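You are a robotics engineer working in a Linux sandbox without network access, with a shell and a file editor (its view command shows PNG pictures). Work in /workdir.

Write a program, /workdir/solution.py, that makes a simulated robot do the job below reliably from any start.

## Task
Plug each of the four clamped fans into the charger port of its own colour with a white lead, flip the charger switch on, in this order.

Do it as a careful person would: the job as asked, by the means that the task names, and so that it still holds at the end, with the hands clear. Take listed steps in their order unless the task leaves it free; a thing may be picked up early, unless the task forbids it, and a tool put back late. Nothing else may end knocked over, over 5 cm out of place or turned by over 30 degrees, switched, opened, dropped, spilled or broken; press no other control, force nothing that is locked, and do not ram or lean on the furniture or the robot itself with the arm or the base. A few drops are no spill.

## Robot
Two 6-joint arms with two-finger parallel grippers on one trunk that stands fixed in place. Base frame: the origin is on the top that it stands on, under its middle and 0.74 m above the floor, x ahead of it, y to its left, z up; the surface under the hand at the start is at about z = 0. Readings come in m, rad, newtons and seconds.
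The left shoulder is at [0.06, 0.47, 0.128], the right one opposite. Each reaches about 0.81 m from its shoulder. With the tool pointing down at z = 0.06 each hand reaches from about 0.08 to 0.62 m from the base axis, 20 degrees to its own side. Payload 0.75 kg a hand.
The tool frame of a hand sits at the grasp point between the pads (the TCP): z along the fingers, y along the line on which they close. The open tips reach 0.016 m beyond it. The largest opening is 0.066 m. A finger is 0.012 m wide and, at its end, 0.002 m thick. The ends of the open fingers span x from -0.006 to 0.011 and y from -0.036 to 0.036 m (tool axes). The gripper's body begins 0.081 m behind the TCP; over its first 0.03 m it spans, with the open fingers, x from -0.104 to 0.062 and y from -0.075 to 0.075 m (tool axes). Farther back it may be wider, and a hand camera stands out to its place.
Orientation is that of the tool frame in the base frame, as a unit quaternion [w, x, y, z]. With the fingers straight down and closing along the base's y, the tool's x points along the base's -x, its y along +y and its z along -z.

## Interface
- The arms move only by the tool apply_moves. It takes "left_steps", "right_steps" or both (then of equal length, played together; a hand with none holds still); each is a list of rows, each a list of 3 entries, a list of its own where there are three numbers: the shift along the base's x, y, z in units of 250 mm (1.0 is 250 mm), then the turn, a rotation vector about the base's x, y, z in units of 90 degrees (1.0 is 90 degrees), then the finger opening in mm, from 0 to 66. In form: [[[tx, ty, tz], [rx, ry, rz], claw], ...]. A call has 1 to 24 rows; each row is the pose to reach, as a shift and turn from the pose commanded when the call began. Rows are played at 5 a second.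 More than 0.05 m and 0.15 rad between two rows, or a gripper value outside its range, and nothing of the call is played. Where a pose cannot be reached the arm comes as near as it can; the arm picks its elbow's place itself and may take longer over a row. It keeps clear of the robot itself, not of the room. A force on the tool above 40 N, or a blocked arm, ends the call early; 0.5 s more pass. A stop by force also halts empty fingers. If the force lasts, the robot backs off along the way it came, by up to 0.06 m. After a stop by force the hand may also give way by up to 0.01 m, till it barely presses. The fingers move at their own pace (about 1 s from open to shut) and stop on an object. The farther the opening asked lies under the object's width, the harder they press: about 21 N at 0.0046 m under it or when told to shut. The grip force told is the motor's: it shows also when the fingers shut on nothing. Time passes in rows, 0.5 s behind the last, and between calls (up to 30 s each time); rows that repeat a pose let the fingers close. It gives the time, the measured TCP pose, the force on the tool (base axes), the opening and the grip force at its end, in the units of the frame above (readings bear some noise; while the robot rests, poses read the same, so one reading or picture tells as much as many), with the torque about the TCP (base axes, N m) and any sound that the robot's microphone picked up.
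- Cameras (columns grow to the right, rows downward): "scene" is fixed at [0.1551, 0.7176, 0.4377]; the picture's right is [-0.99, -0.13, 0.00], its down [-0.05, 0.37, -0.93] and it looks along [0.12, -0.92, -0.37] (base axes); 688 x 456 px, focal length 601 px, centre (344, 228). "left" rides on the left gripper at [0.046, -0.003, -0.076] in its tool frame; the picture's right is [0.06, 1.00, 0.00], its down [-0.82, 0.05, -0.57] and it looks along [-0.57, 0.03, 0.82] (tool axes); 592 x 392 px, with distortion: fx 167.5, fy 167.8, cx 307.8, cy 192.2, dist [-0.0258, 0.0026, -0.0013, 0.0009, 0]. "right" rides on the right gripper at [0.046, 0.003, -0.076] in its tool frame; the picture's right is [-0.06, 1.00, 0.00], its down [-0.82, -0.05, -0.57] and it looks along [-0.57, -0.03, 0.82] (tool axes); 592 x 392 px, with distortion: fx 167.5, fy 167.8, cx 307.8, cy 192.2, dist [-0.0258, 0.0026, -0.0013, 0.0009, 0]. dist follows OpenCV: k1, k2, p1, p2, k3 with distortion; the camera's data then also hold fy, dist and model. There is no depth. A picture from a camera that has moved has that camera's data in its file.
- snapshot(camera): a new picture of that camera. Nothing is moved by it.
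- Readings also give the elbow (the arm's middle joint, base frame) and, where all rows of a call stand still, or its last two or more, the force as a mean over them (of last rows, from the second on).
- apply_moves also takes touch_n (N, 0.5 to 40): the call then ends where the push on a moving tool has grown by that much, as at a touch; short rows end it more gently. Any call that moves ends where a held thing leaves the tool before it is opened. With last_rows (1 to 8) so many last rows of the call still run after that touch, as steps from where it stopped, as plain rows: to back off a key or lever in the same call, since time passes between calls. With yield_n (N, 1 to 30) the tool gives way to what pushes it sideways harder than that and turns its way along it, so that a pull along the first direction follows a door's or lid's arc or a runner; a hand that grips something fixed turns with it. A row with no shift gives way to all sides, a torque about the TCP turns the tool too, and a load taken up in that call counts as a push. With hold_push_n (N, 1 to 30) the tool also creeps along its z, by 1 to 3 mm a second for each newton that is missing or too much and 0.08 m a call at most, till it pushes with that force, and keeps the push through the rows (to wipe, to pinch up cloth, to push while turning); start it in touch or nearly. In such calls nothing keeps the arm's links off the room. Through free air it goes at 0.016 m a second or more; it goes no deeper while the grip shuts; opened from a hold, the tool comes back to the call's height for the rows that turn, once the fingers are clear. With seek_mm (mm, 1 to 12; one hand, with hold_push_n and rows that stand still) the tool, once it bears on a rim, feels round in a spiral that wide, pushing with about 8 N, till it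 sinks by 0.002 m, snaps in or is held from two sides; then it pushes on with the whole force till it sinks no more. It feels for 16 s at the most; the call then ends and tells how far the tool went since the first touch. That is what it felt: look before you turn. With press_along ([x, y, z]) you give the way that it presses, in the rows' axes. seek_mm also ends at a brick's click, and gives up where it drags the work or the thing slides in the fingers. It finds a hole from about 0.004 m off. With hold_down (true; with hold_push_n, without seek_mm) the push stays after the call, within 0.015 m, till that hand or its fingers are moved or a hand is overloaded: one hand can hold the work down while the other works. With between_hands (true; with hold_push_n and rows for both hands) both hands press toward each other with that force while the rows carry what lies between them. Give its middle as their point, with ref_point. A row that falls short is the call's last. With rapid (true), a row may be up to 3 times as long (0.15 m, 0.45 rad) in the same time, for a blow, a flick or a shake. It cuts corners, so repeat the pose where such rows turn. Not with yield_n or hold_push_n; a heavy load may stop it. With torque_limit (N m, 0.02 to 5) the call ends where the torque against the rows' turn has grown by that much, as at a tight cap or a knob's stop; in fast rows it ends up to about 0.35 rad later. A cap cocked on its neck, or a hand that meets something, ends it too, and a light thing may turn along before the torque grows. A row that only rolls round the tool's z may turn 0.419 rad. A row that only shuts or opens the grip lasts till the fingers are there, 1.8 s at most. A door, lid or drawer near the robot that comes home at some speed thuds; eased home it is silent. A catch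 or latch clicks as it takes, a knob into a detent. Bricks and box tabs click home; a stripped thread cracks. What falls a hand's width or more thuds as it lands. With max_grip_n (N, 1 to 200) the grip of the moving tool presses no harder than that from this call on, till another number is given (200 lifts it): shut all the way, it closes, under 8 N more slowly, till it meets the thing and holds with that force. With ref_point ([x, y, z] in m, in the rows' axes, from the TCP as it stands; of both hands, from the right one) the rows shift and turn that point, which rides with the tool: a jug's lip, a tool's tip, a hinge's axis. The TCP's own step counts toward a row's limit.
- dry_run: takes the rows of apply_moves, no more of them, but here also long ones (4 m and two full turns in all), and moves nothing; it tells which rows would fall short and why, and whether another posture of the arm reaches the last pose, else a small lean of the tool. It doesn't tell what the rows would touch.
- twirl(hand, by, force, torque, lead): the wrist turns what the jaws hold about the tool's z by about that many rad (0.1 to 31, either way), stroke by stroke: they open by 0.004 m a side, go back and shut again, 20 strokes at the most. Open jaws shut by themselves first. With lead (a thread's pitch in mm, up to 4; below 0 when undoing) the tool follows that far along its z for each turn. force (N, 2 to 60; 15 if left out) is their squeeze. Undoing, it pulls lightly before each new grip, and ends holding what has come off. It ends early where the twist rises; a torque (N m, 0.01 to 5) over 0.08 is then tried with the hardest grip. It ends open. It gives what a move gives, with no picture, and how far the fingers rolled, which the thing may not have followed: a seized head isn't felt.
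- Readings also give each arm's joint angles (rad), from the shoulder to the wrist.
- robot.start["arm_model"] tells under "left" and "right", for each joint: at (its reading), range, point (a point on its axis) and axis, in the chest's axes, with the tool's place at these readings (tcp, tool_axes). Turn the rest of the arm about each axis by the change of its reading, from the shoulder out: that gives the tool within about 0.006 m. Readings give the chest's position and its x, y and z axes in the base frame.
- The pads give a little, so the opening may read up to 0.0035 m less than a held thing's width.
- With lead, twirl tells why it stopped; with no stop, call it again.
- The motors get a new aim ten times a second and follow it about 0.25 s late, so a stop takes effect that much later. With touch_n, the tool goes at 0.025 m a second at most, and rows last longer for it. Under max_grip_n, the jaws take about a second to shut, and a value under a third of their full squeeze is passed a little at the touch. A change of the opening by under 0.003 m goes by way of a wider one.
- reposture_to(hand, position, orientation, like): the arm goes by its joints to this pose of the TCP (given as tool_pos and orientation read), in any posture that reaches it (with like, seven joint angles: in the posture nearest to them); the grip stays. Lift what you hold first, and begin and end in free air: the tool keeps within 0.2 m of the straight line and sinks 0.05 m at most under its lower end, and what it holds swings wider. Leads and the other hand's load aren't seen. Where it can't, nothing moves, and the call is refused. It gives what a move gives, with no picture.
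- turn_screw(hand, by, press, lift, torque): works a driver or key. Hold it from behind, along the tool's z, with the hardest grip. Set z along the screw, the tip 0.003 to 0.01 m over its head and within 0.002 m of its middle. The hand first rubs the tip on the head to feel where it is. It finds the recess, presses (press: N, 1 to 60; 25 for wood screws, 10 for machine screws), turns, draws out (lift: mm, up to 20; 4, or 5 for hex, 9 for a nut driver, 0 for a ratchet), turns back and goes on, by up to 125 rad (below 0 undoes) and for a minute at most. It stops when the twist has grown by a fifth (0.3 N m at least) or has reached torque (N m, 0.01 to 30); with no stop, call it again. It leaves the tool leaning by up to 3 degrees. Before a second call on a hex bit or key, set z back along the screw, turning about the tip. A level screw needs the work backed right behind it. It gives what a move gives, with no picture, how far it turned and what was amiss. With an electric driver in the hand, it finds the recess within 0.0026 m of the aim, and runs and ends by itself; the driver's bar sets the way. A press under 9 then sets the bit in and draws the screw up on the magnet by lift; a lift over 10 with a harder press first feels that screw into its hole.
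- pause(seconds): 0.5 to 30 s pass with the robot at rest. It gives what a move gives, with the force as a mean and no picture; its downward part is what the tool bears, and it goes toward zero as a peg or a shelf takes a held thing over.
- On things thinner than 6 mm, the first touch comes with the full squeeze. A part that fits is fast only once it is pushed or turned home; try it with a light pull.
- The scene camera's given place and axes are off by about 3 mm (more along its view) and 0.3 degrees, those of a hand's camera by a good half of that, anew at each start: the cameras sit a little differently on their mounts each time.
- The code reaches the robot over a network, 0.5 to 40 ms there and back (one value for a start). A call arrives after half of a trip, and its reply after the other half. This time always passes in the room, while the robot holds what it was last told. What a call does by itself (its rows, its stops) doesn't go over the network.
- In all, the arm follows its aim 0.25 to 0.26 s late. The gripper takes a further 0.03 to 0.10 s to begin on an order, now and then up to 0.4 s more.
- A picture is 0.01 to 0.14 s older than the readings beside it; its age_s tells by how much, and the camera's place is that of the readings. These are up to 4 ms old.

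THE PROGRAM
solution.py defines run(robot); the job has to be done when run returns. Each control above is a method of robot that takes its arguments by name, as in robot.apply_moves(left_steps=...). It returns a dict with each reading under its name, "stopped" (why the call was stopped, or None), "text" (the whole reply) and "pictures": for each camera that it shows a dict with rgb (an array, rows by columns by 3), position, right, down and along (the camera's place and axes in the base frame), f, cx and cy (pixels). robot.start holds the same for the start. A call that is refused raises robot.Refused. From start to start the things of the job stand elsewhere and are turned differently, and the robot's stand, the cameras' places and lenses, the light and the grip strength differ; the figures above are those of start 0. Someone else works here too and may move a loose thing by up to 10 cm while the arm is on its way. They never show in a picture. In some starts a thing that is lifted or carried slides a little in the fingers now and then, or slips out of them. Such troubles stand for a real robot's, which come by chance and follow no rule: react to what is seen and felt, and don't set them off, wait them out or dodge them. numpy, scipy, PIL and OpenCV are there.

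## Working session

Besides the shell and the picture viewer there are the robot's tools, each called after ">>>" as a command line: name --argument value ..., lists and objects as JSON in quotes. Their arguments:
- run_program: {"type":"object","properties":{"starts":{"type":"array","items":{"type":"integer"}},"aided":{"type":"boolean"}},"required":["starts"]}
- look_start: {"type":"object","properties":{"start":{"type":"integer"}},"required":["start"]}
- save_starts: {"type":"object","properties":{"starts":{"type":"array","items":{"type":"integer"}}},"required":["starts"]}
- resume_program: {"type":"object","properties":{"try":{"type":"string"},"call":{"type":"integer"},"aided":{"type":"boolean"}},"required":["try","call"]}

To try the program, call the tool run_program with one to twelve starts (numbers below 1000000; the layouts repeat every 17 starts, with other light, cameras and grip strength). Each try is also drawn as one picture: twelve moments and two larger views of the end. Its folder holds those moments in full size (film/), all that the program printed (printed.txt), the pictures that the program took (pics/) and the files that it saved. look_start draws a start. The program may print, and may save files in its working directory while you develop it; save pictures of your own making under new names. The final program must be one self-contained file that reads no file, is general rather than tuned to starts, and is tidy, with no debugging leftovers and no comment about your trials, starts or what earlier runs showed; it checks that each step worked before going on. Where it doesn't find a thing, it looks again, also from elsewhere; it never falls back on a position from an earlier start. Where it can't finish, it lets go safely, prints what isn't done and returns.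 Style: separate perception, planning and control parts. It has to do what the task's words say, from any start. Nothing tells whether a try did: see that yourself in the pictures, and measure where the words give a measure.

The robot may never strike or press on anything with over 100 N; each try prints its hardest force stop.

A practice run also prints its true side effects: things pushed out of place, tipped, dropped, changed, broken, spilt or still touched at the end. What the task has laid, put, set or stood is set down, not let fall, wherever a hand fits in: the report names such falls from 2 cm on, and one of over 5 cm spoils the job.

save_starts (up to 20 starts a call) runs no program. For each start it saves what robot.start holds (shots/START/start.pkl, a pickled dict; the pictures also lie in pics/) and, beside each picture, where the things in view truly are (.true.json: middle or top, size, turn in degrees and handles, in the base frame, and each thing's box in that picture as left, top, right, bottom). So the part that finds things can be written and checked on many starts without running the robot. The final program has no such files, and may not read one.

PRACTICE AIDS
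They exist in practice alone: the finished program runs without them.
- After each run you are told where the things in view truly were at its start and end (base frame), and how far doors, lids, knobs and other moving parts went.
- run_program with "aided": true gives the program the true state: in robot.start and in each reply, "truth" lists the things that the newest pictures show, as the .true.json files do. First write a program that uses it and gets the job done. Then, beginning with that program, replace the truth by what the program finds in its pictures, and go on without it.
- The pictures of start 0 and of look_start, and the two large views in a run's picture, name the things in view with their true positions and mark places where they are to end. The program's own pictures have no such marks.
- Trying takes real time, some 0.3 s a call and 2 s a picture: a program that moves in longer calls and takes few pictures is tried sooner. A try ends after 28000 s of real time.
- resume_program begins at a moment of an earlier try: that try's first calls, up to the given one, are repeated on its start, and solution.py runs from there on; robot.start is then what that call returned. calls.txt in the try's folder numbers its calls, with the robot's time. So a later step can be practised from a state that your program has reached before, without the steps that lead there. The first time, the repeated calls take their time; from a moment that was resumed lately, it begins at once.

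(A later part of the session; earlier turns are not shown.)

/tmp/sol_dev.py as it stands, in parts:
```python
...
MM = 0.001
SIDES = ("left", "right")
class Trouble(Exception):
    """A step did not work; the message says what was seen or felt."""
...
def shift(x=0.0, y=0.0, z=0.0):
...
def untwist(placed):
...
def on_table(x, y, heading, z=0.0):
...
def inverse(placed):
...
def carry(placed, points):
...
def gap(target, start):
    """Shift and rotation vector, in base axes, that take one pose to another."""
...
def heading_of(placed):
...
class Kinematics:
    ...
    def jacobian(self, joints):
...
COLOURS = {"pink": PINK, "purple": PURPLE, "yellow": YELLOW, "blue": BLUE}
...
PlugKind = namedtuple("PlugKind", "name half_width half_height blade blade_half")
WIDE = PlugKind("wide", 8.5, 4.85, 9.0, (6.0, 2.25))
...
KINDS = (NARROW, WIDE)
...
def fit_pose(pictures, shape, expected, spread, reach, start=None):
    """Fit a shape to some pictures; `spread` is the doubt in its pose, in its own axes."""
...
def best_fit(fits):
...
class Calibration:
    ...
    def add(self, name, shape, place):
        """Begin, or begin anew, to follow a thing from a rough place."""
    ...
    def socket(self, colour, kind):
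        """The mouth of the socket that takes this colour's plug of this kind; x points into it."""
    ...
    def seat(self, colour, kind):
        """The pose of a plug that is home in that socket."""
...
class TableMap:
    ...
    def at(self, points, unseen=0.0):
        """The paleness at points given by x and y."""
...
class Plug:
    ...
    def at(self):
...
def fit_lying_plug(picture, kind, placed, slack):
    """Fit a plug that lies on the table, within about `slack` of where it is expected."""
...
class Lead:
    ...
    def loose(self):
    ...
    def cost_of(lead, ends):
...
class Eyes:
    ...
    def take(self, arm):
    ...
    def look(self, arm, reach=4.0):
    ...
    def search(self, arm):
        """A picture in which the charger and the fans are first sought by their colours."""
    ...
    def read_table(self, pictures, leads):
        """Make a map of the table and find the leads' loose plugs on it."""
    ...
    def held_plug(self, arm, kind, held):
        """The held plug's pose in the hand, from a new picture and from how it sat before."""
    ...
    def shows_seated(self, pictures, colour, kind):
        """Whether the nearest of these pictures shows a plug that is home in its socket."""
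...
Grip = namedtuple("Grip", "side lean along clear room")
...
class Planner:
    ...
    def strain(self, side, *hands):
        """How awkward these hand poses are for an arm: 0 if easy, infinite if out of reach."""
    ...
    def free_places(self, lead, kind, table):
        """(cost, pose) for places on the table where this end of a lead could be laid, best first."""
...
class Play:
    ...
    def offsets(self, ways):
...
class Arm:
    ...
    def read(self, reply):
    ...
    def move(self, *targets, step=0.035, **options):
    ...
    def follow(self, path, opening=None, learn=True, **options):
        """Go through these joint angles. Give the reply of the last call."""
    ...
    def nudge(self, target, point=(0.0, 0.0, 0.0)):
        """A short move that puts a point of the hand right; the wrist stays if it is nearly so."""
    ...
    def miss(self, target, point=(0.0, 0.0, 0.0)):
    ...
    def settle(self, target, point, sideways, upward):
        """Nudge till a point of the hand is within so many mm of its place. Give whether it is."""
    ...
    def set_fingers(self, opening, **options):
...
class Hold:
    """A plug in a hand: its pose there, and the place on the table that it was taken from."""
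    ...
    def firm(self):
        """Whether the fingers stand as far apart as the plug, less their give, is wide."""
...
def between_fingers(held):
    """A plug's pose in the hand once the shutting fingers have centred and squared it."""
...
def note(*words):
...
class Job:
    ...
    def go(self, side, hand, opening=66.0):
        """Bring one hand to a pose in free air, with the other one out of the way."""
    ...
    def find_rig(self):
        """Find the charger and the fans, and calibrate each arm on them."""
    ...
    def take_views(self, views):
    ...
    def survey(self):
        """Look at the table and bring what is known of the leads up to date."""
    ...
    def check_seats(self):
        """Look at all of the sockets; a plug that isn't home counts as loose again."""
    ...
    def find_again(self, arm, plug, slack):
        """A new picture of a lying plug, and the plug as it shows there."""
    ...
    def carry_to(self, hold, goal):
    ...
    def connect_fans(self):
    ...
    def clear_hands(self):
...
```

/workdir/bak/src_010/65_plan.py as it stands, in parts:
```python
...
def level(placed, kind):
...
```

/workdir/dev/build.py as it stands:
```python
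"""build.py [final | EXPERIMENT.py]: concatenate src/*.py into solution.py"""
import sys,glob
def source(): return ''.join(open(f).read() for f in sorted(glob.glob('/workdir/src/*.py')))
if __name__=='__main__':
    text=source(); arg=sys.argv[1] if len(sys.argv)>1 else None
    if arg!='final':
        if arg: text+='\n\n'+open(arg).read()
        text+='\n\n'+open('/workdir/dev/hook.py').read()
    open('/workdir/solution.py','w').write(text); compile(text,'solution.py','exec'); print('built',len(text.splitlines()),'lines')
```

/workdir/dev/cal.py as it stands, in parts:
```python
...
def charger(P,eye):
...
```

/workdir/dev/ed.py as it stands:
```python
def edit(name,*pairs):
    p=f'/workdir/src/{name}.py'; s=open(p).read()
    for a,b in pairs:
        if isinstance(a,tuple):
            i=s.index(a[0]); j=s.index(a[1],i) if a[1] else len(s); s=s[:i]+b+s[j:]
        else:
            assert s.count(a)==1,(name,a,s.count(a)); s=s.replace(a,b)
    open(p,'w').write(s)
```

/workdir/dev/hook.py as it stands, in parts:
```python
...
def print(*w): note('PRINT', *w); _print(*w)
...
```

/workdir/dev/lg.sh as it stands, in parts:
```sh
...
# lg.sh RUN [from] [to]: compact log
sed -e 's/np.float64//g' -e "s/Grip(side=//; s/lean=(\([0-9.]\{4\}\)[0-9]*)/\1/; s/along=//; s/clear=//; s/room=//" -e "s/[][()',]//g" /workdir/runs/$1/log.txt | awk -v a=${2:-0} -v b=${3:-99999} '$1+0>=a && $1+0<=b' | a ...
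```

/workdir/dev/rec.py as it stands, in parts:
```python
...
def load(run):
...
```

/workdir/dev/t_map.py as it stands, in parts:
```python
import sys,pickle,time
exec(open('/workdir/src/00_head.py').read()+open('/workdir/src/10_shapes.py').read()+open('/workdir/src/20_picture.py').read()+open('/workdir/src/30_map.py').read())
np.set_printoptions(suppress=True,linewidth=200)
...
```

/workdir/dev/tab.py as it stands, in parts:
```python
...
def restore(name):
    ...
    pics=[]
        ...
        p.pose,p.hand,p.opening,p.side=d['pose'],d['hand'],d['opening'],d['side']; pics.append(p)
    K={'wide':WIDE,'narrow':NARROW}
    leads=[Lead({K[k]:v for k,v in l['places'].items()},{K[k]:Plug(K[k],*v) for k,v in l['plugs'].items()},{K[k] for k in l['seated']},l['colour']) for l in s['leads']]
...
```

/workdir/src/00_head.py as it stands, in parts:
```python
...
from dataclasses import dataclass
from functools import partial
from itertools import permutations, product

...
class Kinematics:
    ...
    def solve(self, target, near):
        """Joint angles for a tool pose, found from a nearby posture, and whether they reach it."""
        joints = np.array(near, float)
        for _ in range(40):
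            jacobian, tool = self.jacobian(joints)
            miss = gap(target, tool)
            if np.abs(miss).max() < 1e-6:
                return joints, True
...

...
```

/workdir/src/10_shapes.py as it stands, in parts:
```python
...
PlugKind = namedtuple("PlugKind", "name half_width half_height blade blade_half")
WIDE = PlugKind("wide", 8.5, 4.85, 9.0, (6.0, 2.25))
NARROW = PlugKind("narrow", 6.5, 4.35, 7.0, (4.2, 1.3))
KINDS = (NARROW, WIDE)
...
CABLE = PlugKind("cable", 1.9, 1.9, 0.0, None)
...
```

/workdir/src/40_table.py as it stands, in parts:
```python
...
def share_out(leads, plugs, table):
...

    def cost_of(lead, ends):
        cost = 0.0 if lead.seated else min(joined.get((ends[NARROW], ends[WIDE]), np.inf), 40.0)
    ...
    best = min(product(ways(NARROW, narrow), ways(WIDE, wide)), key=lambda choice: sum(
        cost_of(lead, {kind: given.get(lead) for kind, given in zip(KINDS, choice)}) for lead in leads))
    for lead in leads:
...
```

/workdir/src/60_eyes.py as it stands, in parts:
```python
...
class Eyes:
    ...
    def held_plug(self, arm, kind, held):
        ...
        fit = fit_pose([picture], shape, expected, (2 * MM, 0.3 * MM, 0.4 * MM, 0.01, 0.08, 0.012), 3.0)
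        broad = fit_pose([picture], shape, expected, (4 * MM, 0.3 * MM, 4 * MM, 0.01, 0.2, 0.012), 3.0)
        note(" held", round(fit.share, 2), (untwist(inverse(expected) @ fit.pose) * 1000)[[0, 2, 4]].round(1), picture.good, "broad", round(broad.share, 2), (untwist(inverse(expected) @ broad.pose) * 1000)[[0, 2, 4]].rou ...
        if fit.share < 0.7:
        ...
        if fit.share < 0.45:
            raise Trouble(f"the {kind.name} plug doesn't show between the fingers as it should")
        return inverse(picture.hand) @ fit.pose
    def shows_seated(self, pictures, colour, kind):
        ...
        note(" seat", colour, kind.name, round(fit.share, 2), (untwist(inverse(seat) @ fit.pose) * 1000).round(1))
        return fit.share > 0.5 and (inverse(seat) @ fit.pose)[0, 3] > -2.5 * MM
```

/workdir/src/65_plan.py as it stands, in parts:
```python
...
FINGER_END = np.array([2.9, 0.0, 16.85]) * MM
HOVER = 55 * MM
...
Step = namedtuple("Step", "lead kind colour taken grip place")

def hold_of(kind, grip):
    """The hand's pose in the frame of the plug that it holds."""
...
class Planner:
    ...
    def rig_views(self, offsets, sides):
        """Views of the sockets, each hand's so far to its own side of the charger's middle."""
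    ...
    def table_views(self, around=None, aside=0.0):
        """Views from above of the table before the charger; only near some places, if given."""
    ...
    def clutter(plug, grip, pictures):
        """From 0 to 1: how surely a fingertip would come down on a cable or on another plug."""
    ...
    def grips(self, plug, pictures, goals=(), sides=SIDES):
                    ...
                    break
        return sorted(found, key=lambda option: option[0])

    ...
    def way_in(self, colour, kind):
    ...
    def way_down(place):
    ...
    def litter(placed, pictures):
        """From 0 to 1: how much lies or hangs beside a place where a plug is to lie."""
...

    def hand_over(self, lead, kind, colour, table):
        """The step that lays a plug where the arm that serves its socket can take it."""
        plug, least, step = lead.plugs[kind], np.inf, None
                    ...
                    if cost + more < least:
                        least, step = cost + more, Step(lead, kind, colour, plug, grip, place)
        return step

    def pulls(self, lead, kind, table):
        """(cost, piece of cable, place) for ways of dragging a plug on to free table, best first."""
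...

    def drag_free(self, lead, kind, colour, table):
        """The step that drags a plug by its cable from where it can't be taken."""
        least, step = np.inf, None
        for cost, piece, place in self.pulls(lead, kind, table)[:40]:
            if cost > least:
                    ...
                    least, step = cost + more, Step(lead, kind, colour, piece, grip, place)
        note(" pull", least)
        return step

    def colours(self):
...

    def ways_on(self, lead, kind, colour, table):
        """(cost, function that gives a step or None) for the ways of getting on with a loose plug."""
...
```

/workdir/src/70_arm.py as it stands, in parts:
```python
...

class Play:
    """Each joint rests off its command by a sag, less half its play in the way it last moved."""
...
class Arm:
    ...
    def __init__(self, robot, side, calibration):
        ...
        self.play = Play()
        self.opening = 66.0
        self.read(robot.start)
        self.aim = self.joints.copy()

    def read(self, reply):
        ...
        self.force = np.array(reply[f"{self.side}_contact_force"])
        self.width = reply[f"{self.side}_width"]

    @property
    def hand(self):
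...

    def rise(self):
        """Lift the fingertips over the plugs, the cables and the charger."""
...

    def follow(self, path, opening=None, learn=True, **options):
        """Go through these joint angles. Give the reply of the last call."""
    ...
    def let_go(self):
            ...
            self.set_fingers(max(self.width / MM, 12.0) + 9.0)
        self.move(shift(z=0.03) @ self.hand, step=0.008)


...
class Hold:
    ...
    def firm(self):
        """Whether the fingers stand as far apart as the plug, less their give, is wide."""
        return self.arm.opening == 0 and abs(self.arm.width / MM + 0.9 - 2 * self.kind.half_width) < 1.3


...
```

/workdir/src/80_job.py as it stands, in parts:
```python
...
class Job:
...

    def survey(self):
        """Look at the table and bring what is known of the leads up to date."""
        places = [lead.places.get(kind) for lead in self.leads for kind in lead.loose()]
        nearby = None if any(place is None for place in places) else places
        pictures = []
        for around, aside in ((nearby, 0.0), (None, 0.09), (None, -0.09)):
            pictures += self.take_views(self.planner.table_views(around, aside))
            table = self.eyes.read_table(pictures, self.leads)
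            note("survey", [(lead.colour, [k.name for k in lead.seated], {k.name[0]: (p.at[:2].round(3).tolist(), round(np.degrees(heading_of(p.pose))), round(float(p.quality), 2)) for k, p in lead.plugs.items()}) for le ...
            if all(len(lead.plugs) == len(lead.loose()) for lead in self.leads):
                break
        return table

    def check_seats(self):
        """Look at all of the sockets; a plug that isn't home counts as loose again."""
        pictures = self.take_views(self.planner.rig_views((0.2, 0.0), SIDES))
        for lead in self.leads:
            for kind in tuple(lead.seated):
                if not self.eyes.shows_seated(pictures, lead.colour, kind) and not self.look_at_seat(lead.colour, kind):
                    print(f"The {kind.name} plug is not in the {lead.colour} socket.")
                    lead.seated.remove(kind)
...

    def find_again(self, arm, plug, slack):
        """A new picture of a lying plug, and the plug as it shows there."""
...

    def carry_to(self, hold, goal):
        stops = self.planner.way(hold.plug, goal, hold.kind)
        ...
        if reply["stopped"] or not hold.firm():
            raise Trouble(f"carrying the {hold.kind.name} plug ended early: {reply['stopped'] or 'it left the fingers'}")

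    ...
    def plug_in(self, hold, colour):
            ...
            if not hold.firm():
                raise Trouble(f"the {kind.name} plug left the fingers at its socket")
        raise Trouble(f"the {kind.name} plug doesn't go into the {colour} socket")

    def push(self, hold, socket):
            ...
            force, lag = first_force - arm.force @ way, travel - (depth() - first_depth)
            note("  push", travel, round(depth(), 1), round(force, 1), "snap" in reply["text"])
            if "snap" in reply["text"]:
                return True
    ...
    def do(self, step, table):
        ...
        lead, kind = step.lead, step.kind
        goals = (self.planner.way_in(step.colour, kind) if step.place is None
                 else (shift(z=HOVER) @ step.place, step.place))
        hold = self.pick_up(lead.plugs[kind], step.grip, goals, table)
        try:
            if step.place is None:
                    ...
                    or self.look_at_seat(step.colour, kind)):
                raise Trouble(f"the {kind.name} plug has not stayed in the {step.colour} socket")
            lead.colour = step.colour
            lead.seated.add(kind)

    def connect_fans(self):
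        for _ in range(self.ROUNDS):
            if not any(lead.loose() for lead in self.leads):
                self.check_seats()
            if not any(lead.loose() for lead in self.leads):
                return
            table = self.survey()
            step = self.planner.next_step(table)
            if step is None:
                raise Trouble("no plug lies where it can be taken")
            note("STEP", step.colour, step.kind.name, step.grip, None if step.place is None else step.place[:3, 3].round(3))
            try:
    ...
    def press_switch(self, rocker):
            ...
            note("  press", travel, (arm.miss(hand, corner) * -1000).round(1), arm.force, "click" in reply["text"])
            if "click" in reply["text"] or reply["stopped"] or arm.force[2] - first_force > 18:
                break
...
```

View /workdir/view/a.png

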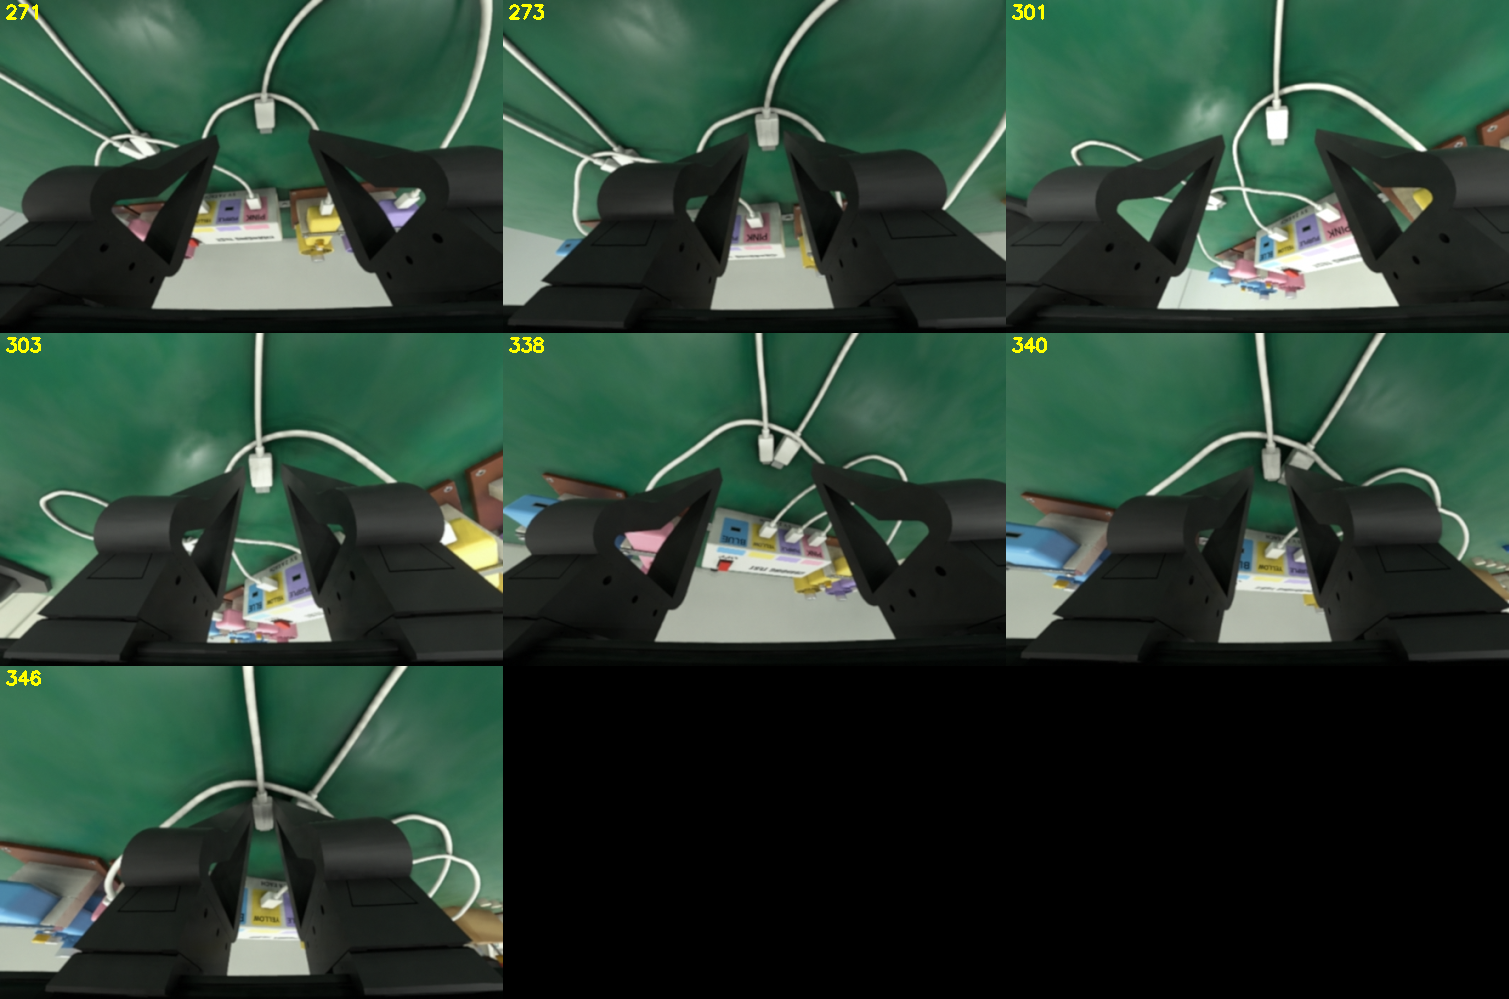

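```bash
cd /workdir; export OMP_NUM_THREADS=1 OPENBLAS_NUM_THREADS=1; python - <<'E'
import sys; sys.path.insert(0,'dev')
from ed import edit
edit('65_plan',
('''        """The step that lays a plug where the arm that serves its socket can take it."""''',
 '''        """(cost, step) for laying a plug where the arm that serves its socket can take it."""'''),
('''                        least, step = cost + more, Step(lead, kind, colour, plug, grip, place)
        return step
''','''                        least, step = cost + more, Step(lead, kind, colour, plug, grip, place)
        return least, step
'''),
('''        """The step that drags a plug by its cable from where it can't be taken."""''','''        """(cost, step) for dragging a plug by its cable from where it can't be taken."""'''),
('''        note(" pull", least)
        return step
''','''        note(" pull", round(least, 1))
        return least, step
'''),
(('    def ways_on(',None),'''    def plug_step(self, lead, kind, colour, table):
        """(cost, step) for taking a plug straight to its socket."""
        for cost, grip in self.grips(lead.plugs[kind], table.pictures, self.way_in(colour, kind)):
            return cost, Step(lead, kind, colour, lead.plugs[kind], grip, None)
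        return np.inf, None

    def best_step(self, lead, kind, colour, table):
        """(cost, step) for the best way of getting on with a loose plug."""
        best = self.plug_step(lead, kind, colour, table)
        detour = 1.5 + 2.0 * lead.shifts
        if best[0] > detour + 1.0:
            cost, step = self.hand_over(lead, kind, colour, table)
            best = min(best, (cost + detour, step), key=cost_of)
        detour += 0.5 + 2.5 * (best[1] is None or best[1].place is not None)
        if best[0] > detour + 2.0:
            cost, step = self.drag_free(lead, kind, colour, table)
            best = min(best, (cost + detour, step), key=cost_of)
        return best

    def next_step(self, table):
        """The best step of all, or None."""
        colours, options, best = self.colours(), [], (np.inf, None)
        for lead, cost in self.order_costs(colours).items():
            cost += 1.5 * lead.failures - 6.0 * len(lead.seated) + 5.0 * (len(lead.plugs) < len(lead.loose()))
            for kind, plug in lead.plugs.items():
                own = sum(self.hindrance(colours[lead], (kind,), other) for other in lead.plugs.values() if other is not plug)
                options.append((cost + own + 0.7 * (kind is WIDE), lead, kind))
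        for cost, lead, kind in sorted(options, key=cost_of):
            if cost < best[0]:
                more, step = self.best_step(lead, kind, colours[lead], table)
                best = min(best, (cost + more, step), key=cost_of)
        return best[1]

    def is_easy(self, step, table):
        return step.taken.kind is not CABLE and self.clutter(step.taken, step.grip, table.pictures) < 0.45
'''),
('''def hold_of(kind''','''def cost_of(option):
    return option[0]


def hold_of(kind'''))
p='src/65_plan.py'; s=open(p).read().replace('key=lambda option: option[0]','key=cost_of'); open(p,'w').write(s)
edit('40_table',('    def cost_of(lead, ends):','    def doubt(lead, ends):'),('        cost_of(lead, {kind','        doubt(lead, {kind'))
edit('00_head',('from functools import partial\n',''))
edit('60_eyes',('> -2.5 * MM','> -3.5 * MM'),
('''        broad = fit_pose([picture], shape, expected, (4 * MM, 0.3 * MM, 4 * MM, 0.01, 0.2, 0.012), 3.0)
''',''),(''', picture.good, "broad", round(broad.share, 2), (untwist(inverse(expected) @ broad.pose) * 1000)[[0, 2, 4]].round(1))''',', picture.good)'))
edit('70_arm',
('''        self.opening = 66.0
        self.read(robot.start)
''','''        self.opening = 66.0
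        self.heard_pop = False
        self.read(robot.start)
'''),
('''        self.width = reply[f"{self.side}_width"]
''','''        self.width = reply[f"{self.side}_width"]
        self.heard_pop |= heard(reply, "pop")
'''),
('''class Play:''','''def heard(reply, sound):
    return any(line.startswith("heard") and sound in line for line in reply["text"].splitlines())


class Play:'''),
(('    def rise(self):','    def follow('),'''    def lift(self, height, back=0.0, step=0.015):
        """Lift the hand; by the shoulder alone where the straight way is out of reach."""
        try:
            path = self.path([shift(-back, 0, height) @ self.hand], step)
        except Trouble:
            turn = np.eye(6)[1] * height / self.kinematics.jacobian(self.joints)[0][2, 1]
            path = np.linspace(self.joints, self.joints + turn, 5)[1:]
        self.follow(path)

    def rise(self):
        """Lift the fingertips over the plugs, the cables and the charger."""
        low = carry(self.hand, FINGER_END)[2]
        if low < HOVER - 0.01:
            self.lift(HOVER + 0.005 - low)
        elif low < 0.09:
            self.lift(0.02, back=0.015)

'''),
('''        self.move(shift(z=0.03) @ self.hand, step=0.008)
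''','''        self.lift(0.03, step=0.008)
'''),
('''        return self.arm.opening == 0 and abs(self.arm.width / MM + 0.9 - 2 * self.kind.half_width) < 1.3
''','''        give = 2 * self.kind.half_width - self.arm.width / MM
        return self.arm.opening == 0 and (-0.5 < give < 3.3 if self.kind is CABLE else 0.3 < give < 2.3)
'''))
edit('80_job',
(('    def survey(self):','    def check_seats('),'''    def survey(self):
        """Look at the table, from more places while a plug is missing or none is easy to take.

        Give the next step, if there is one, and the table's map.
        """
        places = [lead.places.get(kind) for lead in self.leads for kind in lead.loose()]
        nearby = None if any(place is None for place in places) else places
        pictures, step = [], None
        for around, aside in ((nearby, 0.0), (None, 0.09), (None, -0.09)):
            pictures += self.take_views(self.planner.table_views(around, aside))
            table = self.eyes.read_table(pictures, self.leads)
            note("survey", [(lead.colour, [k.name for k in lead.seated], {k.name[0]: (p.at[:2].round(3).tolist(), round(np.degrees(heading_of(p.pose))), round(float(p.quality), 2)) for k, p in lead.plugs.items()}) for lead in self.leads])
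            complete = all(len(lead.plugs) == len(lead.loose()) for lead in self.leads)
            step = self.planner.next_step(table)
            if complete and step and (aside or self.planner.is_easy(step, table)):
                break
        return step, table

'''),
('''        pictures = self.take_views(self.planner.rig_views((0.2, 0.0), SIDES))
        for lead''','''        pictures = self.take_views(self.planner.rig_views((0.2, 0.0), SIDES))
        for arm in self.arms.values():
            arm.heard_pop = False
        for lead'''),
(('    def find_again(','    def carry_to('),'''    def find_again(self, arm, plug, slack, turns=(0.0,)):
        """A new picture of a lying plug, and the plug as it shows there."""
        picture = self.eyes.look(arm)
        fit = best_fit(fit_lying_plug(picture, plug.kind, plug.pose @ on_table(0, 0, turn), slack) for turn in turns)
        note(" fit", round(fit.share, 2), (untwist(inverse(plug.pose) @ fit.pose) * 1000).round(1))
        if fit.share < 0.42:
            raise Trouble(f"the {plug.kind.name} is no longer where it was seen")
        return picture, Plug(plug.kind, fit.pose, fit.share)

    def pick_up(self, plug, grip, goals, table):
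        """Take a plug from the table, with a grip that can bring it to the goals."""
        kind = plug.kind
        arm = self.go(grip.side, shift(z=HOVER) @ level(plug.pose, kind) @ hold_of(kind, grip))
        picture, plug = self.find_again(arm, plug, 5 * MM, (0.0,) if kind is CABLE else (0.0, np.pi))
        grips = self.planner.grips(plug, [*table.pictures, picture], goals, (grip.side,))
        if not grips:
            raise Trouble(f"the {kind.name} can't be taken where it lies now")
        grip = grips[0][1]
        note(" grip", round(grips[0][0], 2), grip)
        hand = level(plug.pose, kind) @ hold_of(kind, grip)
        arm.move(shift(z=0.8 * HOVER) @ hand, shift(z=18 * MM) @ hand, step=0.012,
                 opening=2 * (kind.half_width + grip.room))
        _, plug = self.find_again(arm, plug, 3 * MM)
        self.lower(arm, level(plug.pose, kind) @ hold_of(kind, grip), 0.8 if kind is CABLE else 1.3)
        arm.set_fingers(0.0)
        note(" shut", arm.width, arm.force)
        hold = Hold(arm, kind, between_fingers(inverse(arm.hand) @ plug.pose), level(plug.pose, kind))
        if not hold.firm():
            raise Trouble(f"the fingers shut to {arm.width / MM:.1f} mm, which is not the {kind.name} alone")
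        if kind is not CABLE:
            hold.pose = self.eyes.held_plug(arm, kind, hold.pose)
        return hold

    @staticmethod
    def lower(arm, hand, within):
        """Bring the open fingers down beside a plug, to within so many mm of their height."""
        arm.settle(shift(z=10.5 * MM) @ hand, FINGER_END, 1.5, 3.0)
        arm.nudge(shift(z=4.5 * MM) @ hand, FINGER_END)
        arm.settle(hand, FINGER_END, 1.6, within)
        note(" down", (arm.miss(hand, FINGER_END) * 1000).round(1), arm.force)
        if arm.miss(hand, FINGER_END)[2] < -3.5 * MM:
            raise Trouble("the fingers don't come down to the table")

'''),
('''f"carrying the {hold.kind.name} plug ended''','''f"carrying the {hold.kind.name} ended'''),
('''f"the {kind.name} plug left the''','''f"the {kind.name} left the'''),
('''f"the {kind.name} plug doesn't go''','''f"the {kind.name} doesn't go'''),
('''f"the {kind.name} plug has not''','''f"the {kind.name} has not'''),
('''f"The {kind.name} plug is not''','''f"The {kind.name} is not'''),
('''round(force, 1), "snap" in reply["text"])
            if "snap" in reply["text"]:''','''round(force, 1), heard(reply, "snap"))
            if heard(reply, "snap"):'''),
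('''if "click" in reply["text"] or''','''if heard(reply, "click") or'''),
('''        goals = (self.planner.way_in(step.colour, kind) if step.place is None
                 else (shift(z=HOVER) @ step.place, step.place))
        hold = self.pick_up(lead.plugs[kind], step.grip, goals, table)
''','''        goals = self.planner.way_in(step.colour, kind) if step.place is None else self.planner.way_down(step.place)
        lead.shifts += step.place is not None
        hold = self.pick_up(step.taken, step.grip, goals, table)
'''),
('''            lead.seated.add(kind)
''','''            lead.seated.add(kind)
            lead.shifts = 0
'''),
('''            if not any(lead.loose() for lead in self.leads):
                self.check_seats()
''','''            if any(arm.heard_pop for arm in self.arms.values()) or not any(lead.loose() for lead in self.leads):
                self.check_seats()
'''),
('''            table = self.survey()
            step = self.planner.next_step(table)
''','''            step, table = self.survey()
'''),
('step.kind.name, step.grip, None','step.kind.name, step.taken.kind.name, step.taken.at.round(3), step.grip, None'))
edit('60_eyes',('''f"the {kind.name} plug doesn't show''','''f"the {kind.name} doesn't show'''))
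edit('10_shapes',('PlugKind("wide"','PlugKind("wide plug"'),('PlugKind("narrow"','PlugKind("narrow plug"'))
E
sed -i "s/K={'wide':WIDE,'narrow':NARROW}/K={'wide':WIDE,'narrow':NARROW,'wide plug':WIDE,'narrow plug':NARROW}/" dev/tab.py
sed -i 's/-e "s\/\[\]\[()/-e "s\/ plug\/\/g" -e "s\/[][()/' dev/lg.sh; cat dev/lg.sh
python - <<'E'
import pickle
s=pickle.load(open('/workdir/shots/0/start.pkl','rb')); print(repr(s['text'][:200]), list(s))
E
python dev/t_tab.py 013_start4_228 013_start3_336 013_start3_269 013_start2_163 013_start2_283 013_start2_362 013_start5_108 013_start5_165
```

```text
#!/bin/bash
# lg.sh RUN [from] [to]: compact log
sed -e 's/np.float64//g' -e "s/Grip(side=//; s/lean=(\([0-9.]\{4\}\)[0-9]*)/\1/; s/along=//; s/clear=//; s/room=//" -e "s/ plug//g" -e "s/[][()',]//g" /workdir/runs/$1/log.txt | awk -v a=${2:-0} -v b=${3:-99999} '$1+0>=a && $1+0<=b' | awk '{ if ($2=="push") {printf "%s", (p? " |":$1" push") " "$4"/"$5 ($6=="True"?" SNAP":""); p=1} else { if(p) print ""; p=0; print } } END{print ""}' | tr -s ' ' | cut -c1-${W:-230}
'time_s: 0.0\nleft_tool_pos: [0.2895, 0.0158, 0.234]\nleft_orientation: [-0.003, 0.0, 1.0, 0.006]\nleft_contact_force: [0.6, -0.3, -0.8]\nleft_ft_torque: [0.0, -0.01, -0.01]\nleft_width: 0.0662\nleft_gripper' ['stopped', 'text', 'time_s', 'left_tool_pos', 'left_orientation', 'left_contact_force', 'left_ft_torque', 'left_width', 'left_gripper_force', 'left_joint angles', 'left_elbow', 'right_tool_pos', 'right_orientation', 'right_contact_force', 'right_ft_torque', 'right_width', 'right_gripper_force', 'right_joint angles', 'right_elbow', 'chest position', 'chest axes', 'pictures', 'arm_model']
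 pull 3.0
013_start4_228 3.3 34.2 ('yellow', 'wide plug', 'cable', ('left', np.float64(0.20943951023931956), -3, 0.4, 4.5), True)
 pull 3.3
 pull 2.5
013_start3_336 3.1 118.0 ('blue', 'wide plug', 'cable', ('right', np.float64(0.20943951023931956), -3, 0.4, 4.5), True)
 pull 2.3
013_start3_269 4.5 28.9 ('purple', 'wide plug', 'cable', ('left', np.float64(0.20943951023931956), -3, 0.4, 3.0), True)
 pull 2.1
013_start2_163 6.6 59.1 ('yellow', 'narrow plug', 'cable', ('left', np.float64(0.20943951023931956), -3, 0.4, 4.5), True)
 pull 2.2
 pull 15.0
013_start2_283 2.3 52.6 ('purple', 'wide plug', 'cable', ('left', np.float64(0.20943951023931956), -3, 0.4, 4.5), True)
 pull 2.1
013_start2_362 2.2 30.5 ('purple', 'wide plug', 'cable', ('left', np.float64(0.20943951023931956), -3, 0.4, 3.0), True)
 pull 2.9
013_start5_108 2.8 58.3 ('purple', 'narrow plug', 'narrow plug', ('left', np.float64(0.20943951023931956), -3, 1.3, 4.5), False)
013_start5_165 3.5 11.8 ('purple', 'wide plug', 'wide plug', ('left', np.float64(0.20943951023931956), -7, 1.3, 3.0), True)
```

View /workdir/view/a.png

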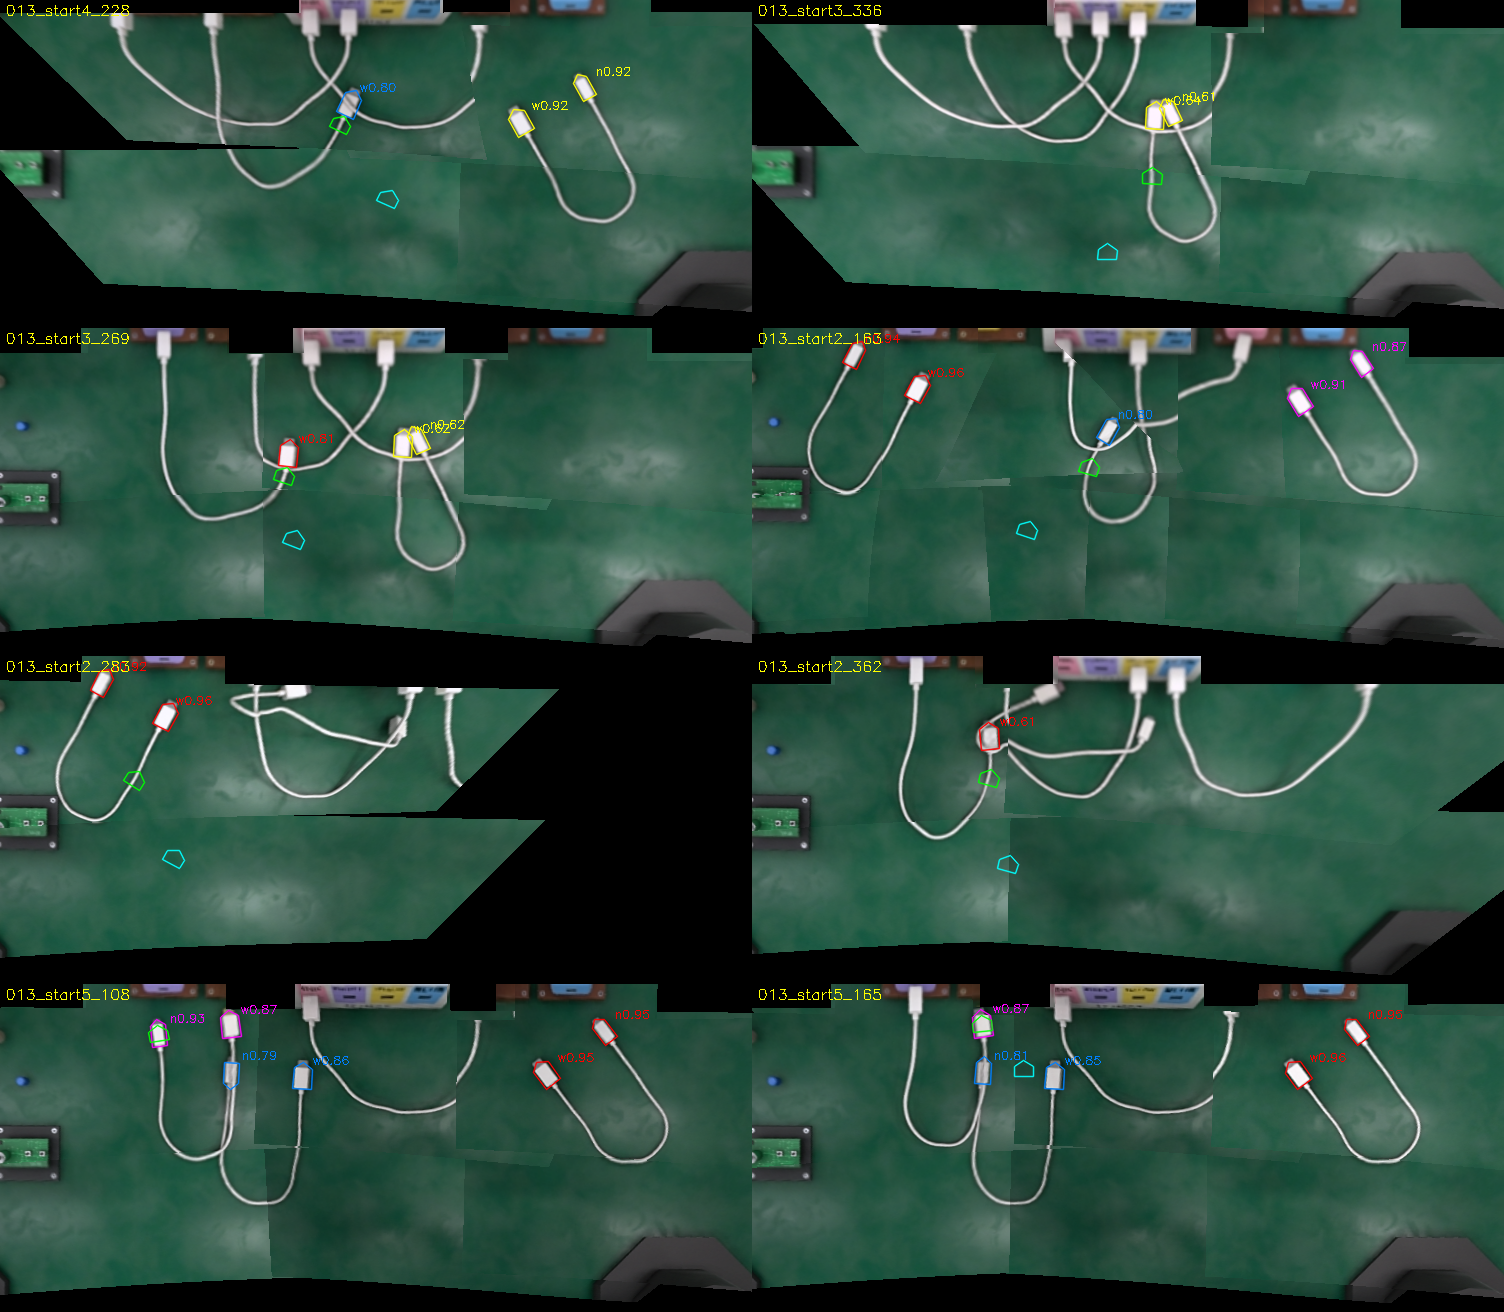

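```bash
cd /workdir; export OMP_NUM_THREADS=1 OPENBLAS_NUM_THREADS=1; python - <<'E'
import sys; sys.path.insert(0,'dev')
from ed import edit
edit('65_plan',
(('    def hand_over(','    def pulls('),'''    def hand_over(self, lead, kind, colour, table, least):
        """(cost, step) for laying a plug where the arm that serves its socket can take it.

        Only steps that cost less than `least` are sought.
        """
        plug, step = lead.plugs[kind], None
        grips = self.grips(plug, table.pictures)
        if not grips:
            return least, step
        holds = [(side, hold_of(kind, Grip(side, lean, -3, 1.3, 4.5))) for side, lean in product(SIDES, self.LEANS[:4])]
        holds = [(side, hold) for side, hold in holds
                 if np.isfinite(self.strain(side, *(goal @ hold for goal in self.way_in(colour, kind))))]
        for cost, place in self.free_places(lead, kind, table):
            cost += grips[0][0]
            if cost > least:
                break
            cost += 4 * self.litter(place, table.pictures)
            if cost < least:
                cost += 2 * min((self.strain(side, shift(z=HOVER) @ place @ hold) for side, hold in holds), default=np.inf)
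            for more, grip in grips:
                more -= grips[0][0]
                if cost + more < least:
                    more += self.strain(grip.side, *(goal @ hold_of(kind, grip) for goal in self.way_down(place)))
                if cost + more < least:
                    least, step = cost + more, Step(lead, kind, colour, plug, grip, place)
        return least, step

'''),
('''    def drag_free(self, lead, kind, colour, table):
        """(cost, step) for dragging a plug by its cable from where it can't be taken."""
        least, step = np.inf, None
''','''    def drag_free(self, lead, kind, colour, table, least):
        """(cost, step) for dragging a plug by its cable from where it can't be taken."""
        step = None
'''),
(('        best = self.plug_step(','    def next_step('),'''        least, best = self.plug_step(lead, kind, colour, table)
        for plan, detour in ((self.hand_over, 1.5), (self.drag_free, 2.0)):
            detour += 2.0 * lead.shifts + 2.5 * (best is not None and best.place is not None)
            if least > detour + 1.0:
                cost, step = plan(lead, kind, colour, table, min(least - detour, 25.0))
                least, best = (cost + detour, step) if step else (least, best)
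        return least, best

'''))
edit('00_head',('''        joints = np.array(near, float)
        for _ in range(40):
            jacobian, tool = self.jacobian(joints)
            miss = gap(target, tool)
''','''        joints = np.array(near, float)
        for _ in range(25):
            jacobian, tool = self.jacobian(joints)
            miss = gap(target, tool)
'''))
E
python -m cProfile -o /tmp/prof dev/t_tab.py 013_start4_228 013_start3_336 013_start2_163 013_start2_283 013_start5_108 013_start5_165; python -c "
import pstats; pstats.Stats('/tmp/prof').sort_stats('cumtime').print_stats(28)" | cut -c1-150 | tail -32
```

```text
 pull 3.0
013_start4_228 4.0 3.1 ('yellow', 'wide plug', 'cable', ('left', np.float64(0.20943951023931956), -3, 0.4, 4.5), True)
 pull 3.3
 pull 2.5
013_start3_336 3.8 12.4 ('blue', 'wide plug', 'cable', ('right', np.float64(0.20943951023931956), -3, 0.4, 4.5), True)
 pull 2.1
013_start2_163 7.4 4.3 ('yellow', 'narrow plug', 'cable', ('left', np.float64(0.20943951023931956), -3, 0.4, 4.5), True)
 pull 2.2
 pull 10.0
013_start2_283 3.1 20.4 ('purple', 'wide plug', 'cable', ('left', np.float64(0.20943951023931956), -3, 0.4, 4.5), True)
 pull 2.9
013_start5_108 4.8 11.1 ('purple', 'narrow plug', 'narrow plug', ('left', np.float64(0.20943951023931956), -3, 1.3, 4.5), False)
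013_start5_165 4.2 1.1 ('purple', 'wide plug', 'wide plug', ('left', np.float64(0.20943951023931956), -7, 1.3, 3.0), True)

   ncalls  tottime  percall  cumtime  percall filename:lineno(function)
    374/1    0.005    0.000   80.282   80.282 {built-in method builtins.exec}
        1    0.002    0.002   80.281   80.281 dev/t_tab.py:1(<module>)
        6    0.000    0.000   51.015    8.503 /tmp/sol_dev.py:1429(next_step)
        9    0.000    0.000   50.985    5.665 /tmp/sol_dev.py:1419(best_step)
        7    0.008    0.001   40.875    5.839 /tmp/sol_dev.py:1363(drag_free)
     1661    0.043    0.000   27.512    0.017 /tmp/sol_dev.py:1168(strain)
     3648    0.073    0.000   27.451    0.008 /tmp/sol_dev.py:608(joints)
     3660    1.358    0.000   26.833    0.007 /tmp/sol_dev.py:134(solve)
      136    0.066    0.000   25.810    0.190 /tmp/sol_dev.py:1255(grips)
        6    0.008    0.001   25.512    4.252 /tmp/sol_dev.py:1076(read_table)
    36174    0.838    0.000   18.646    0.001 /tmp/sol_dev.py:122(jacobian)
        7    0.109    0.016   18.303    2.615 /tmp/sol_dev.py:1344(pulls)
        6    0.286    0.048   15.852    2.642 /tmp/sol_dev.py:904(find_plugs)
      898    0.417    0.000   15.654    0.017 /tmp/sol_dev.py:509(fit_pose)
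     3937    0.188    0.000   14.478    0.004 /tmp/sol_dev.py:1296(litter)
     4379    0.275    0.000   13.685    0.003 /tmp/sol_dev.py:982(occupancy)
    36174    3.091    0.000   13.070    0.000 /tmp/sol_dev.py:112(_links)
    80878   10.096    0.000   12.558    0.000 /tmp/sol_dev.py:400(project)
      258    0.016    0.000   12.229    0.047 /tmp/sol_dev.py:895(fit_lying_plug)
   307036   11.316    0.000   11.316    0.000 {Rodrigues}
    19642    2.077    0.000   10.929    0.001 /tmp/sol_dev.py:811(unhidden)
     2001    0.427    0.000   10.415    0.005 /tmp/sol_dev.py:436(match)
    12175    0.022    0.000    9.594    0.001 {built-in method builtins.max}
     3858    0.051    0.000    9.571    0.002 /tmp/sol_dev.py:1358(<genexpr>)
   270088    0.460    0.000    9.443    0.000 /tmp/sol_dev.py:34(rotation)
        8    0.005    0.001    8.208    1.026 /tmp/sol_dev.py:1317(hand_over)
    21359    0.618    0.000    7.652    0.000 /tmp/sol_dev.py:202(edges)
    21643    0.687    0.000    7.576    0.000 /tmp/sol_dev.py:410(inside)
```

```bash
cd /workdir; export OMP_NUM_THREADS=1 OPENBLAS_NUM_THREADS=1; cat > exp/resume.py <<'E'
import os, re, pickle, glob
def run(robot):
    k = re.search(r'start(\d+)', os.getcwd()).group(1)
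    first = pickle.load(open(sorted(glob.glob(f'/workdir/runs/*_start{k}/rec.pkl'), key=os.path.getsize)[-1], 'rb'))[2]
    first['pictures'] = {c: dict(v, rgb=cv2.imdecode(v['rgb'], 1)) for c, v in first['pictures'].items()}
    robot.start = first
    job = Job(robot); now = robot.pause(seconds=0.5)
    for arm in job.arms.values():
        arm.read(now); arm.aim = arm.joints - arm.play.offsets(np.zeros(6))
    job.find_rig()
    pictures = job.take_views(job.planner.rig_views((0.2, 0.0), SIDES))
    for lead, colour in zip(job.leads, COLOURS):
        for kind in KINDS:
            if job.eyes.shows_seated(pictures, colour, kind):
                lead.seated.add(kind); lead.colour = colour; lead.places[kind] = job.calibration.seat(colour, kind)[:3, 3]
    print([(l.colour, len(l.seated)) for l in job.leads])
    job.ROUNDS = ROUNDS
    try: job.connect_fans()
    except Trouble as t: print('Stopped', t)
    job.clear_hands()
ROUNDS = 3
E
python dev/build.py exp/resume.py; sed -n '226,231p' runs/013_start4/calls.txt | cut -c1-150
```

```text
built 2025 lines
226 331.1 s snapshot
227 333.1 s apply_moves
228 333.1 s snapshot
229 338.7 s apply_moves
230 338.7 s snapshot
231 340.9 s apply_moves
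```

>>> resume_program --try "013_start4" --call 228

```text
start 4: the program ran to its end; ended at 584 s after 164 calls; force stops 0; side effects: none; picture: runs/014_start4/film.png
truly, at the start (base frame, m): charging lead middle [0.22, 0.088, 0.002]; wide plug middle [0.323, 0.058, 0.005], turned -83.0 degrees; narrow plug middle [0.312, 0.148, 0.005], turned -84.0 degrees; charging lead middle [0.277, 0.077, 0.003]; wide plug middle [0.346, -0.007, 0.005], turned -113.0 degrees; narrow plug middle [0.385, 0.076, 0.005], turned -119.0 degrees; charging lead middle [0.285, -0.083, 0.002]; wide plug middle [0.392, -0.061, 0.005], turned -103.0 degrees; narrow plug middle [0.37, -0.149, 0.005], turned -103.0 degrees; charging lead middle [0.259, -0.309, 0.002]; wide plug middle [0.324, -0.222, 0.005], turned -61.0 degrees; narrow plug middle [0.366, -0.302, 0.005], turned -61.0 degrees; charger switch middle [0.503, -0.093, 0.064], turned to -0.0 degrees (shut 0.0, open 24.0); control board middle [0.263, 0.395, 0.032], turned -90.0 degrees; blue key middle [0.353, 0.4, 0.006], turned -90.0 degrees; corner cap middle [0.41, 0.435, 0.006], turned -90.0 degrees
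truly, at the end (base frame, m): charging lead middle [0.356, 0.109, 0.023]; wide plug middle [0.436, -0.009, 0.034], turned -91.0 degrees; narrow plug middle [0.433, 0.225, 0.049], turned -89.0 degrees; charging lead middle [0.347, 0.046, 0.021]; wide plug middle [0.435, -0.05, 0.033], turned -90.0 degrees; narrow plug middle [0.435, 0.13, 0.049], turned -90.0 degrees; charging lead middle [0.354, -0.079, 0.02]; wide plug middle [0.436, 0.033, 0.033], turned -89.0 degrees; narrow plug middle [0.434, -0.189, 0.048], turned -91.0 degrees; charging lead middle [0.319, -0.164, 0.01]; wide plug middle [0.435, -0.093, 0.033], turned -89.0 degrees; narrow plug middle [0.37, -0.292, 0.005], turned -132.0 degrees; charger switch middle [0.503, -0.093, 0.064], turned to -0.0 degrees (shut 0.0, open 24.0); control board middle [0.263, 0.395, 0.032], turned -90.0 degrees; orange cell middle [0.263, 0.485, 0.014], turned -90.0 degrees; orange cell middle [0.263, 0.53, 0.014], turned -90.0 degrees
truly, parts that move: charger switch turns from 0 (shut) to 24 (open) degrees: -0 at the start, -0 to -0 on the way, -0 at the end; way bar (green end pushed in: it drives in; red: o slides from -5 (shut) to 5 (open) mm: 5 at the start, 5 to 5 on the way, 5 at the end; electric cross screwdriver shaft turns from 0 (shut) to 360 (open) degrees: 0 at the start, 0 to 0 on the way, 0 at the end
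[('pink', 2), ('purple', 2), ('yellow', 1), (None, 0)]
Stopped too many attempts have failed
calls 164 real s 216 cpu 49
```

```bash
cd /workdir; export OMP_NUM_THREADS=1 OPENBLAS_NUM_THREADS=1; W=300 dev/lg.sh 014_start4 25; python dev/pics.py 014_start4 "[52,56,58,70,72,74,76,78]" 3 0.85
```

```text
37 survey pink wide narrow {} purple wide narrow {} yellow narrow {w: 0.347 -0.01 -23 0.82} None {n: 0.367 -0.305 28 0.92 w: 0.325 -0.226 29 0.91}
37 pull 1.5
50 survey pink wide narrow {} purple wide narrow {} yellow narrow {w: 0.347 -0.01 -23 0.83} None {n: 0.367 -0.305 28 0.92 w: 0.325 -0.226 28 0.92}
50 pull 1.3
50 STEP yellow wide cable 0.322 0.001 0.002 left 0.20 -3 0.4 4.5 0.212 -0.006 0.002
53 fit 0.99 -0. -0.2 -0. -0. -0.1 -21.8
53 grip 0.0 left 0.20 -3 0.4 4.5
55 fit 0.99 -0. 0.1 0. 0. -0.5 12.4
58 down 0.5 -0.4 0.7 1.9 -5.1 11.3
59 shut 0.0015 -0.8 2.3 6.7
60 carried 0.0015 2.7 -9.4 -3.2 None
75 survey pink wide narrow {} purple wide narrow {} yellow narrow {w: 0.233 -0.02 -59 0.95} None {n: 0.368 -0.305 28 0.91 w: 0.325 -0.226 29 0.91}
75 pull 6.0
88 survey pink wide narrow {} purple wide narrow {} yellow narrow {w: 0.233 -0.02 -59 0.96} None {n: 0.368 -0.305 28 0.92 w: 0.325 -0.226 29 0.93}
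88 STEP yellow wide wide 0.233 -0.02 0.005 right 0.20 -3 1.3 4.5 None
91 fit 0.96 -0.4 -0.2 0. -9.7 18.1 -10.1
91 grip 0.0 right 0.20 -3 1.3 4.5
93 fit 0.9 -0.3 -0.1 0.2 14.7 15.8 -0.4
96 down 0.3 0.4 0.4 -0.6 3.2 3. 
97 shut 0.0157 -1.7 -4.6 1.8
98 held 0.79 0.4 -0.2 -34.9 91
99 carried 0.0157 1.7 2.1 3.3 None
101 held 0.85 0. -0.1 -14.6 221
104 held 0.89 0.1 -0.1 -1.5 216
106 aim 0 0 -1.6 -0.6 0.2
107 push 0.1/4.8 | 1.1/5.0 | 4.1/12.7 | 7.5/11.7 SNAP
114 seat yellow wide 0.83 -1. 0.6 0.2 -10.8 16.8 -7.2
123 survey pink wide narrow {} purple wide narrow {} yellow wide narrow {} None {n: 0.368 -0.305 29 0.92 w: 0.325 -0.226 29 0.92}
123 pull 0.8
123 STEP blue wide wide 0.325 -0.226 0.005 right 0.20 -3 1.3 4.5 None
125 fit 0.86 -0.5 0.1 0.5 -43.6 13.8 -13.3
125 grip 0.0 right 0.20 -3 1.3 4.5
127 fit 0.83 -0.5 0. 0.4 -7.5 24. 3.5
130 down -0.2 -1.2 -0.5 -4.8 -5. 0.7
131 shut 0.0158 -4.3 -2.9 1.2
132 held 0.78 1.5 -0. -33.7 36
133 carried 0.0158 1.3 2.7 2.5 None
135 held 0.84 0.1 -0.2 -10.8 247
138 held 0.92 0.1 -0.2 -4.7 276
140 aim 0 0 -1.8 0.1 -0.7
141 push -0.5/1.3 | 0.0/3.1 | 0.0/6.9 | 0.1/12.5 | 0.1/16.7
148 held 0.82 -0. -0.1 -7.5 240
151 held 0.9 0. -0. -0.1 254
153 aim 0 0 -1.3 0.2 -0.5
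154 push 0.6/0.8 | 2.0/5.3 | 3.8/6.7 | 6.6/8.0 | 7.5/8.5 SNAP
162 seat blue wide 0.75 -1.6 0.5 0.3 -5.2 7.5 7.2
162 PRINT Stopped too many attempts have failed
164 PRINT calls 164 real s 216 cpu 49

[53, 55, 55, 69, 71, 73, 75, 77]
```

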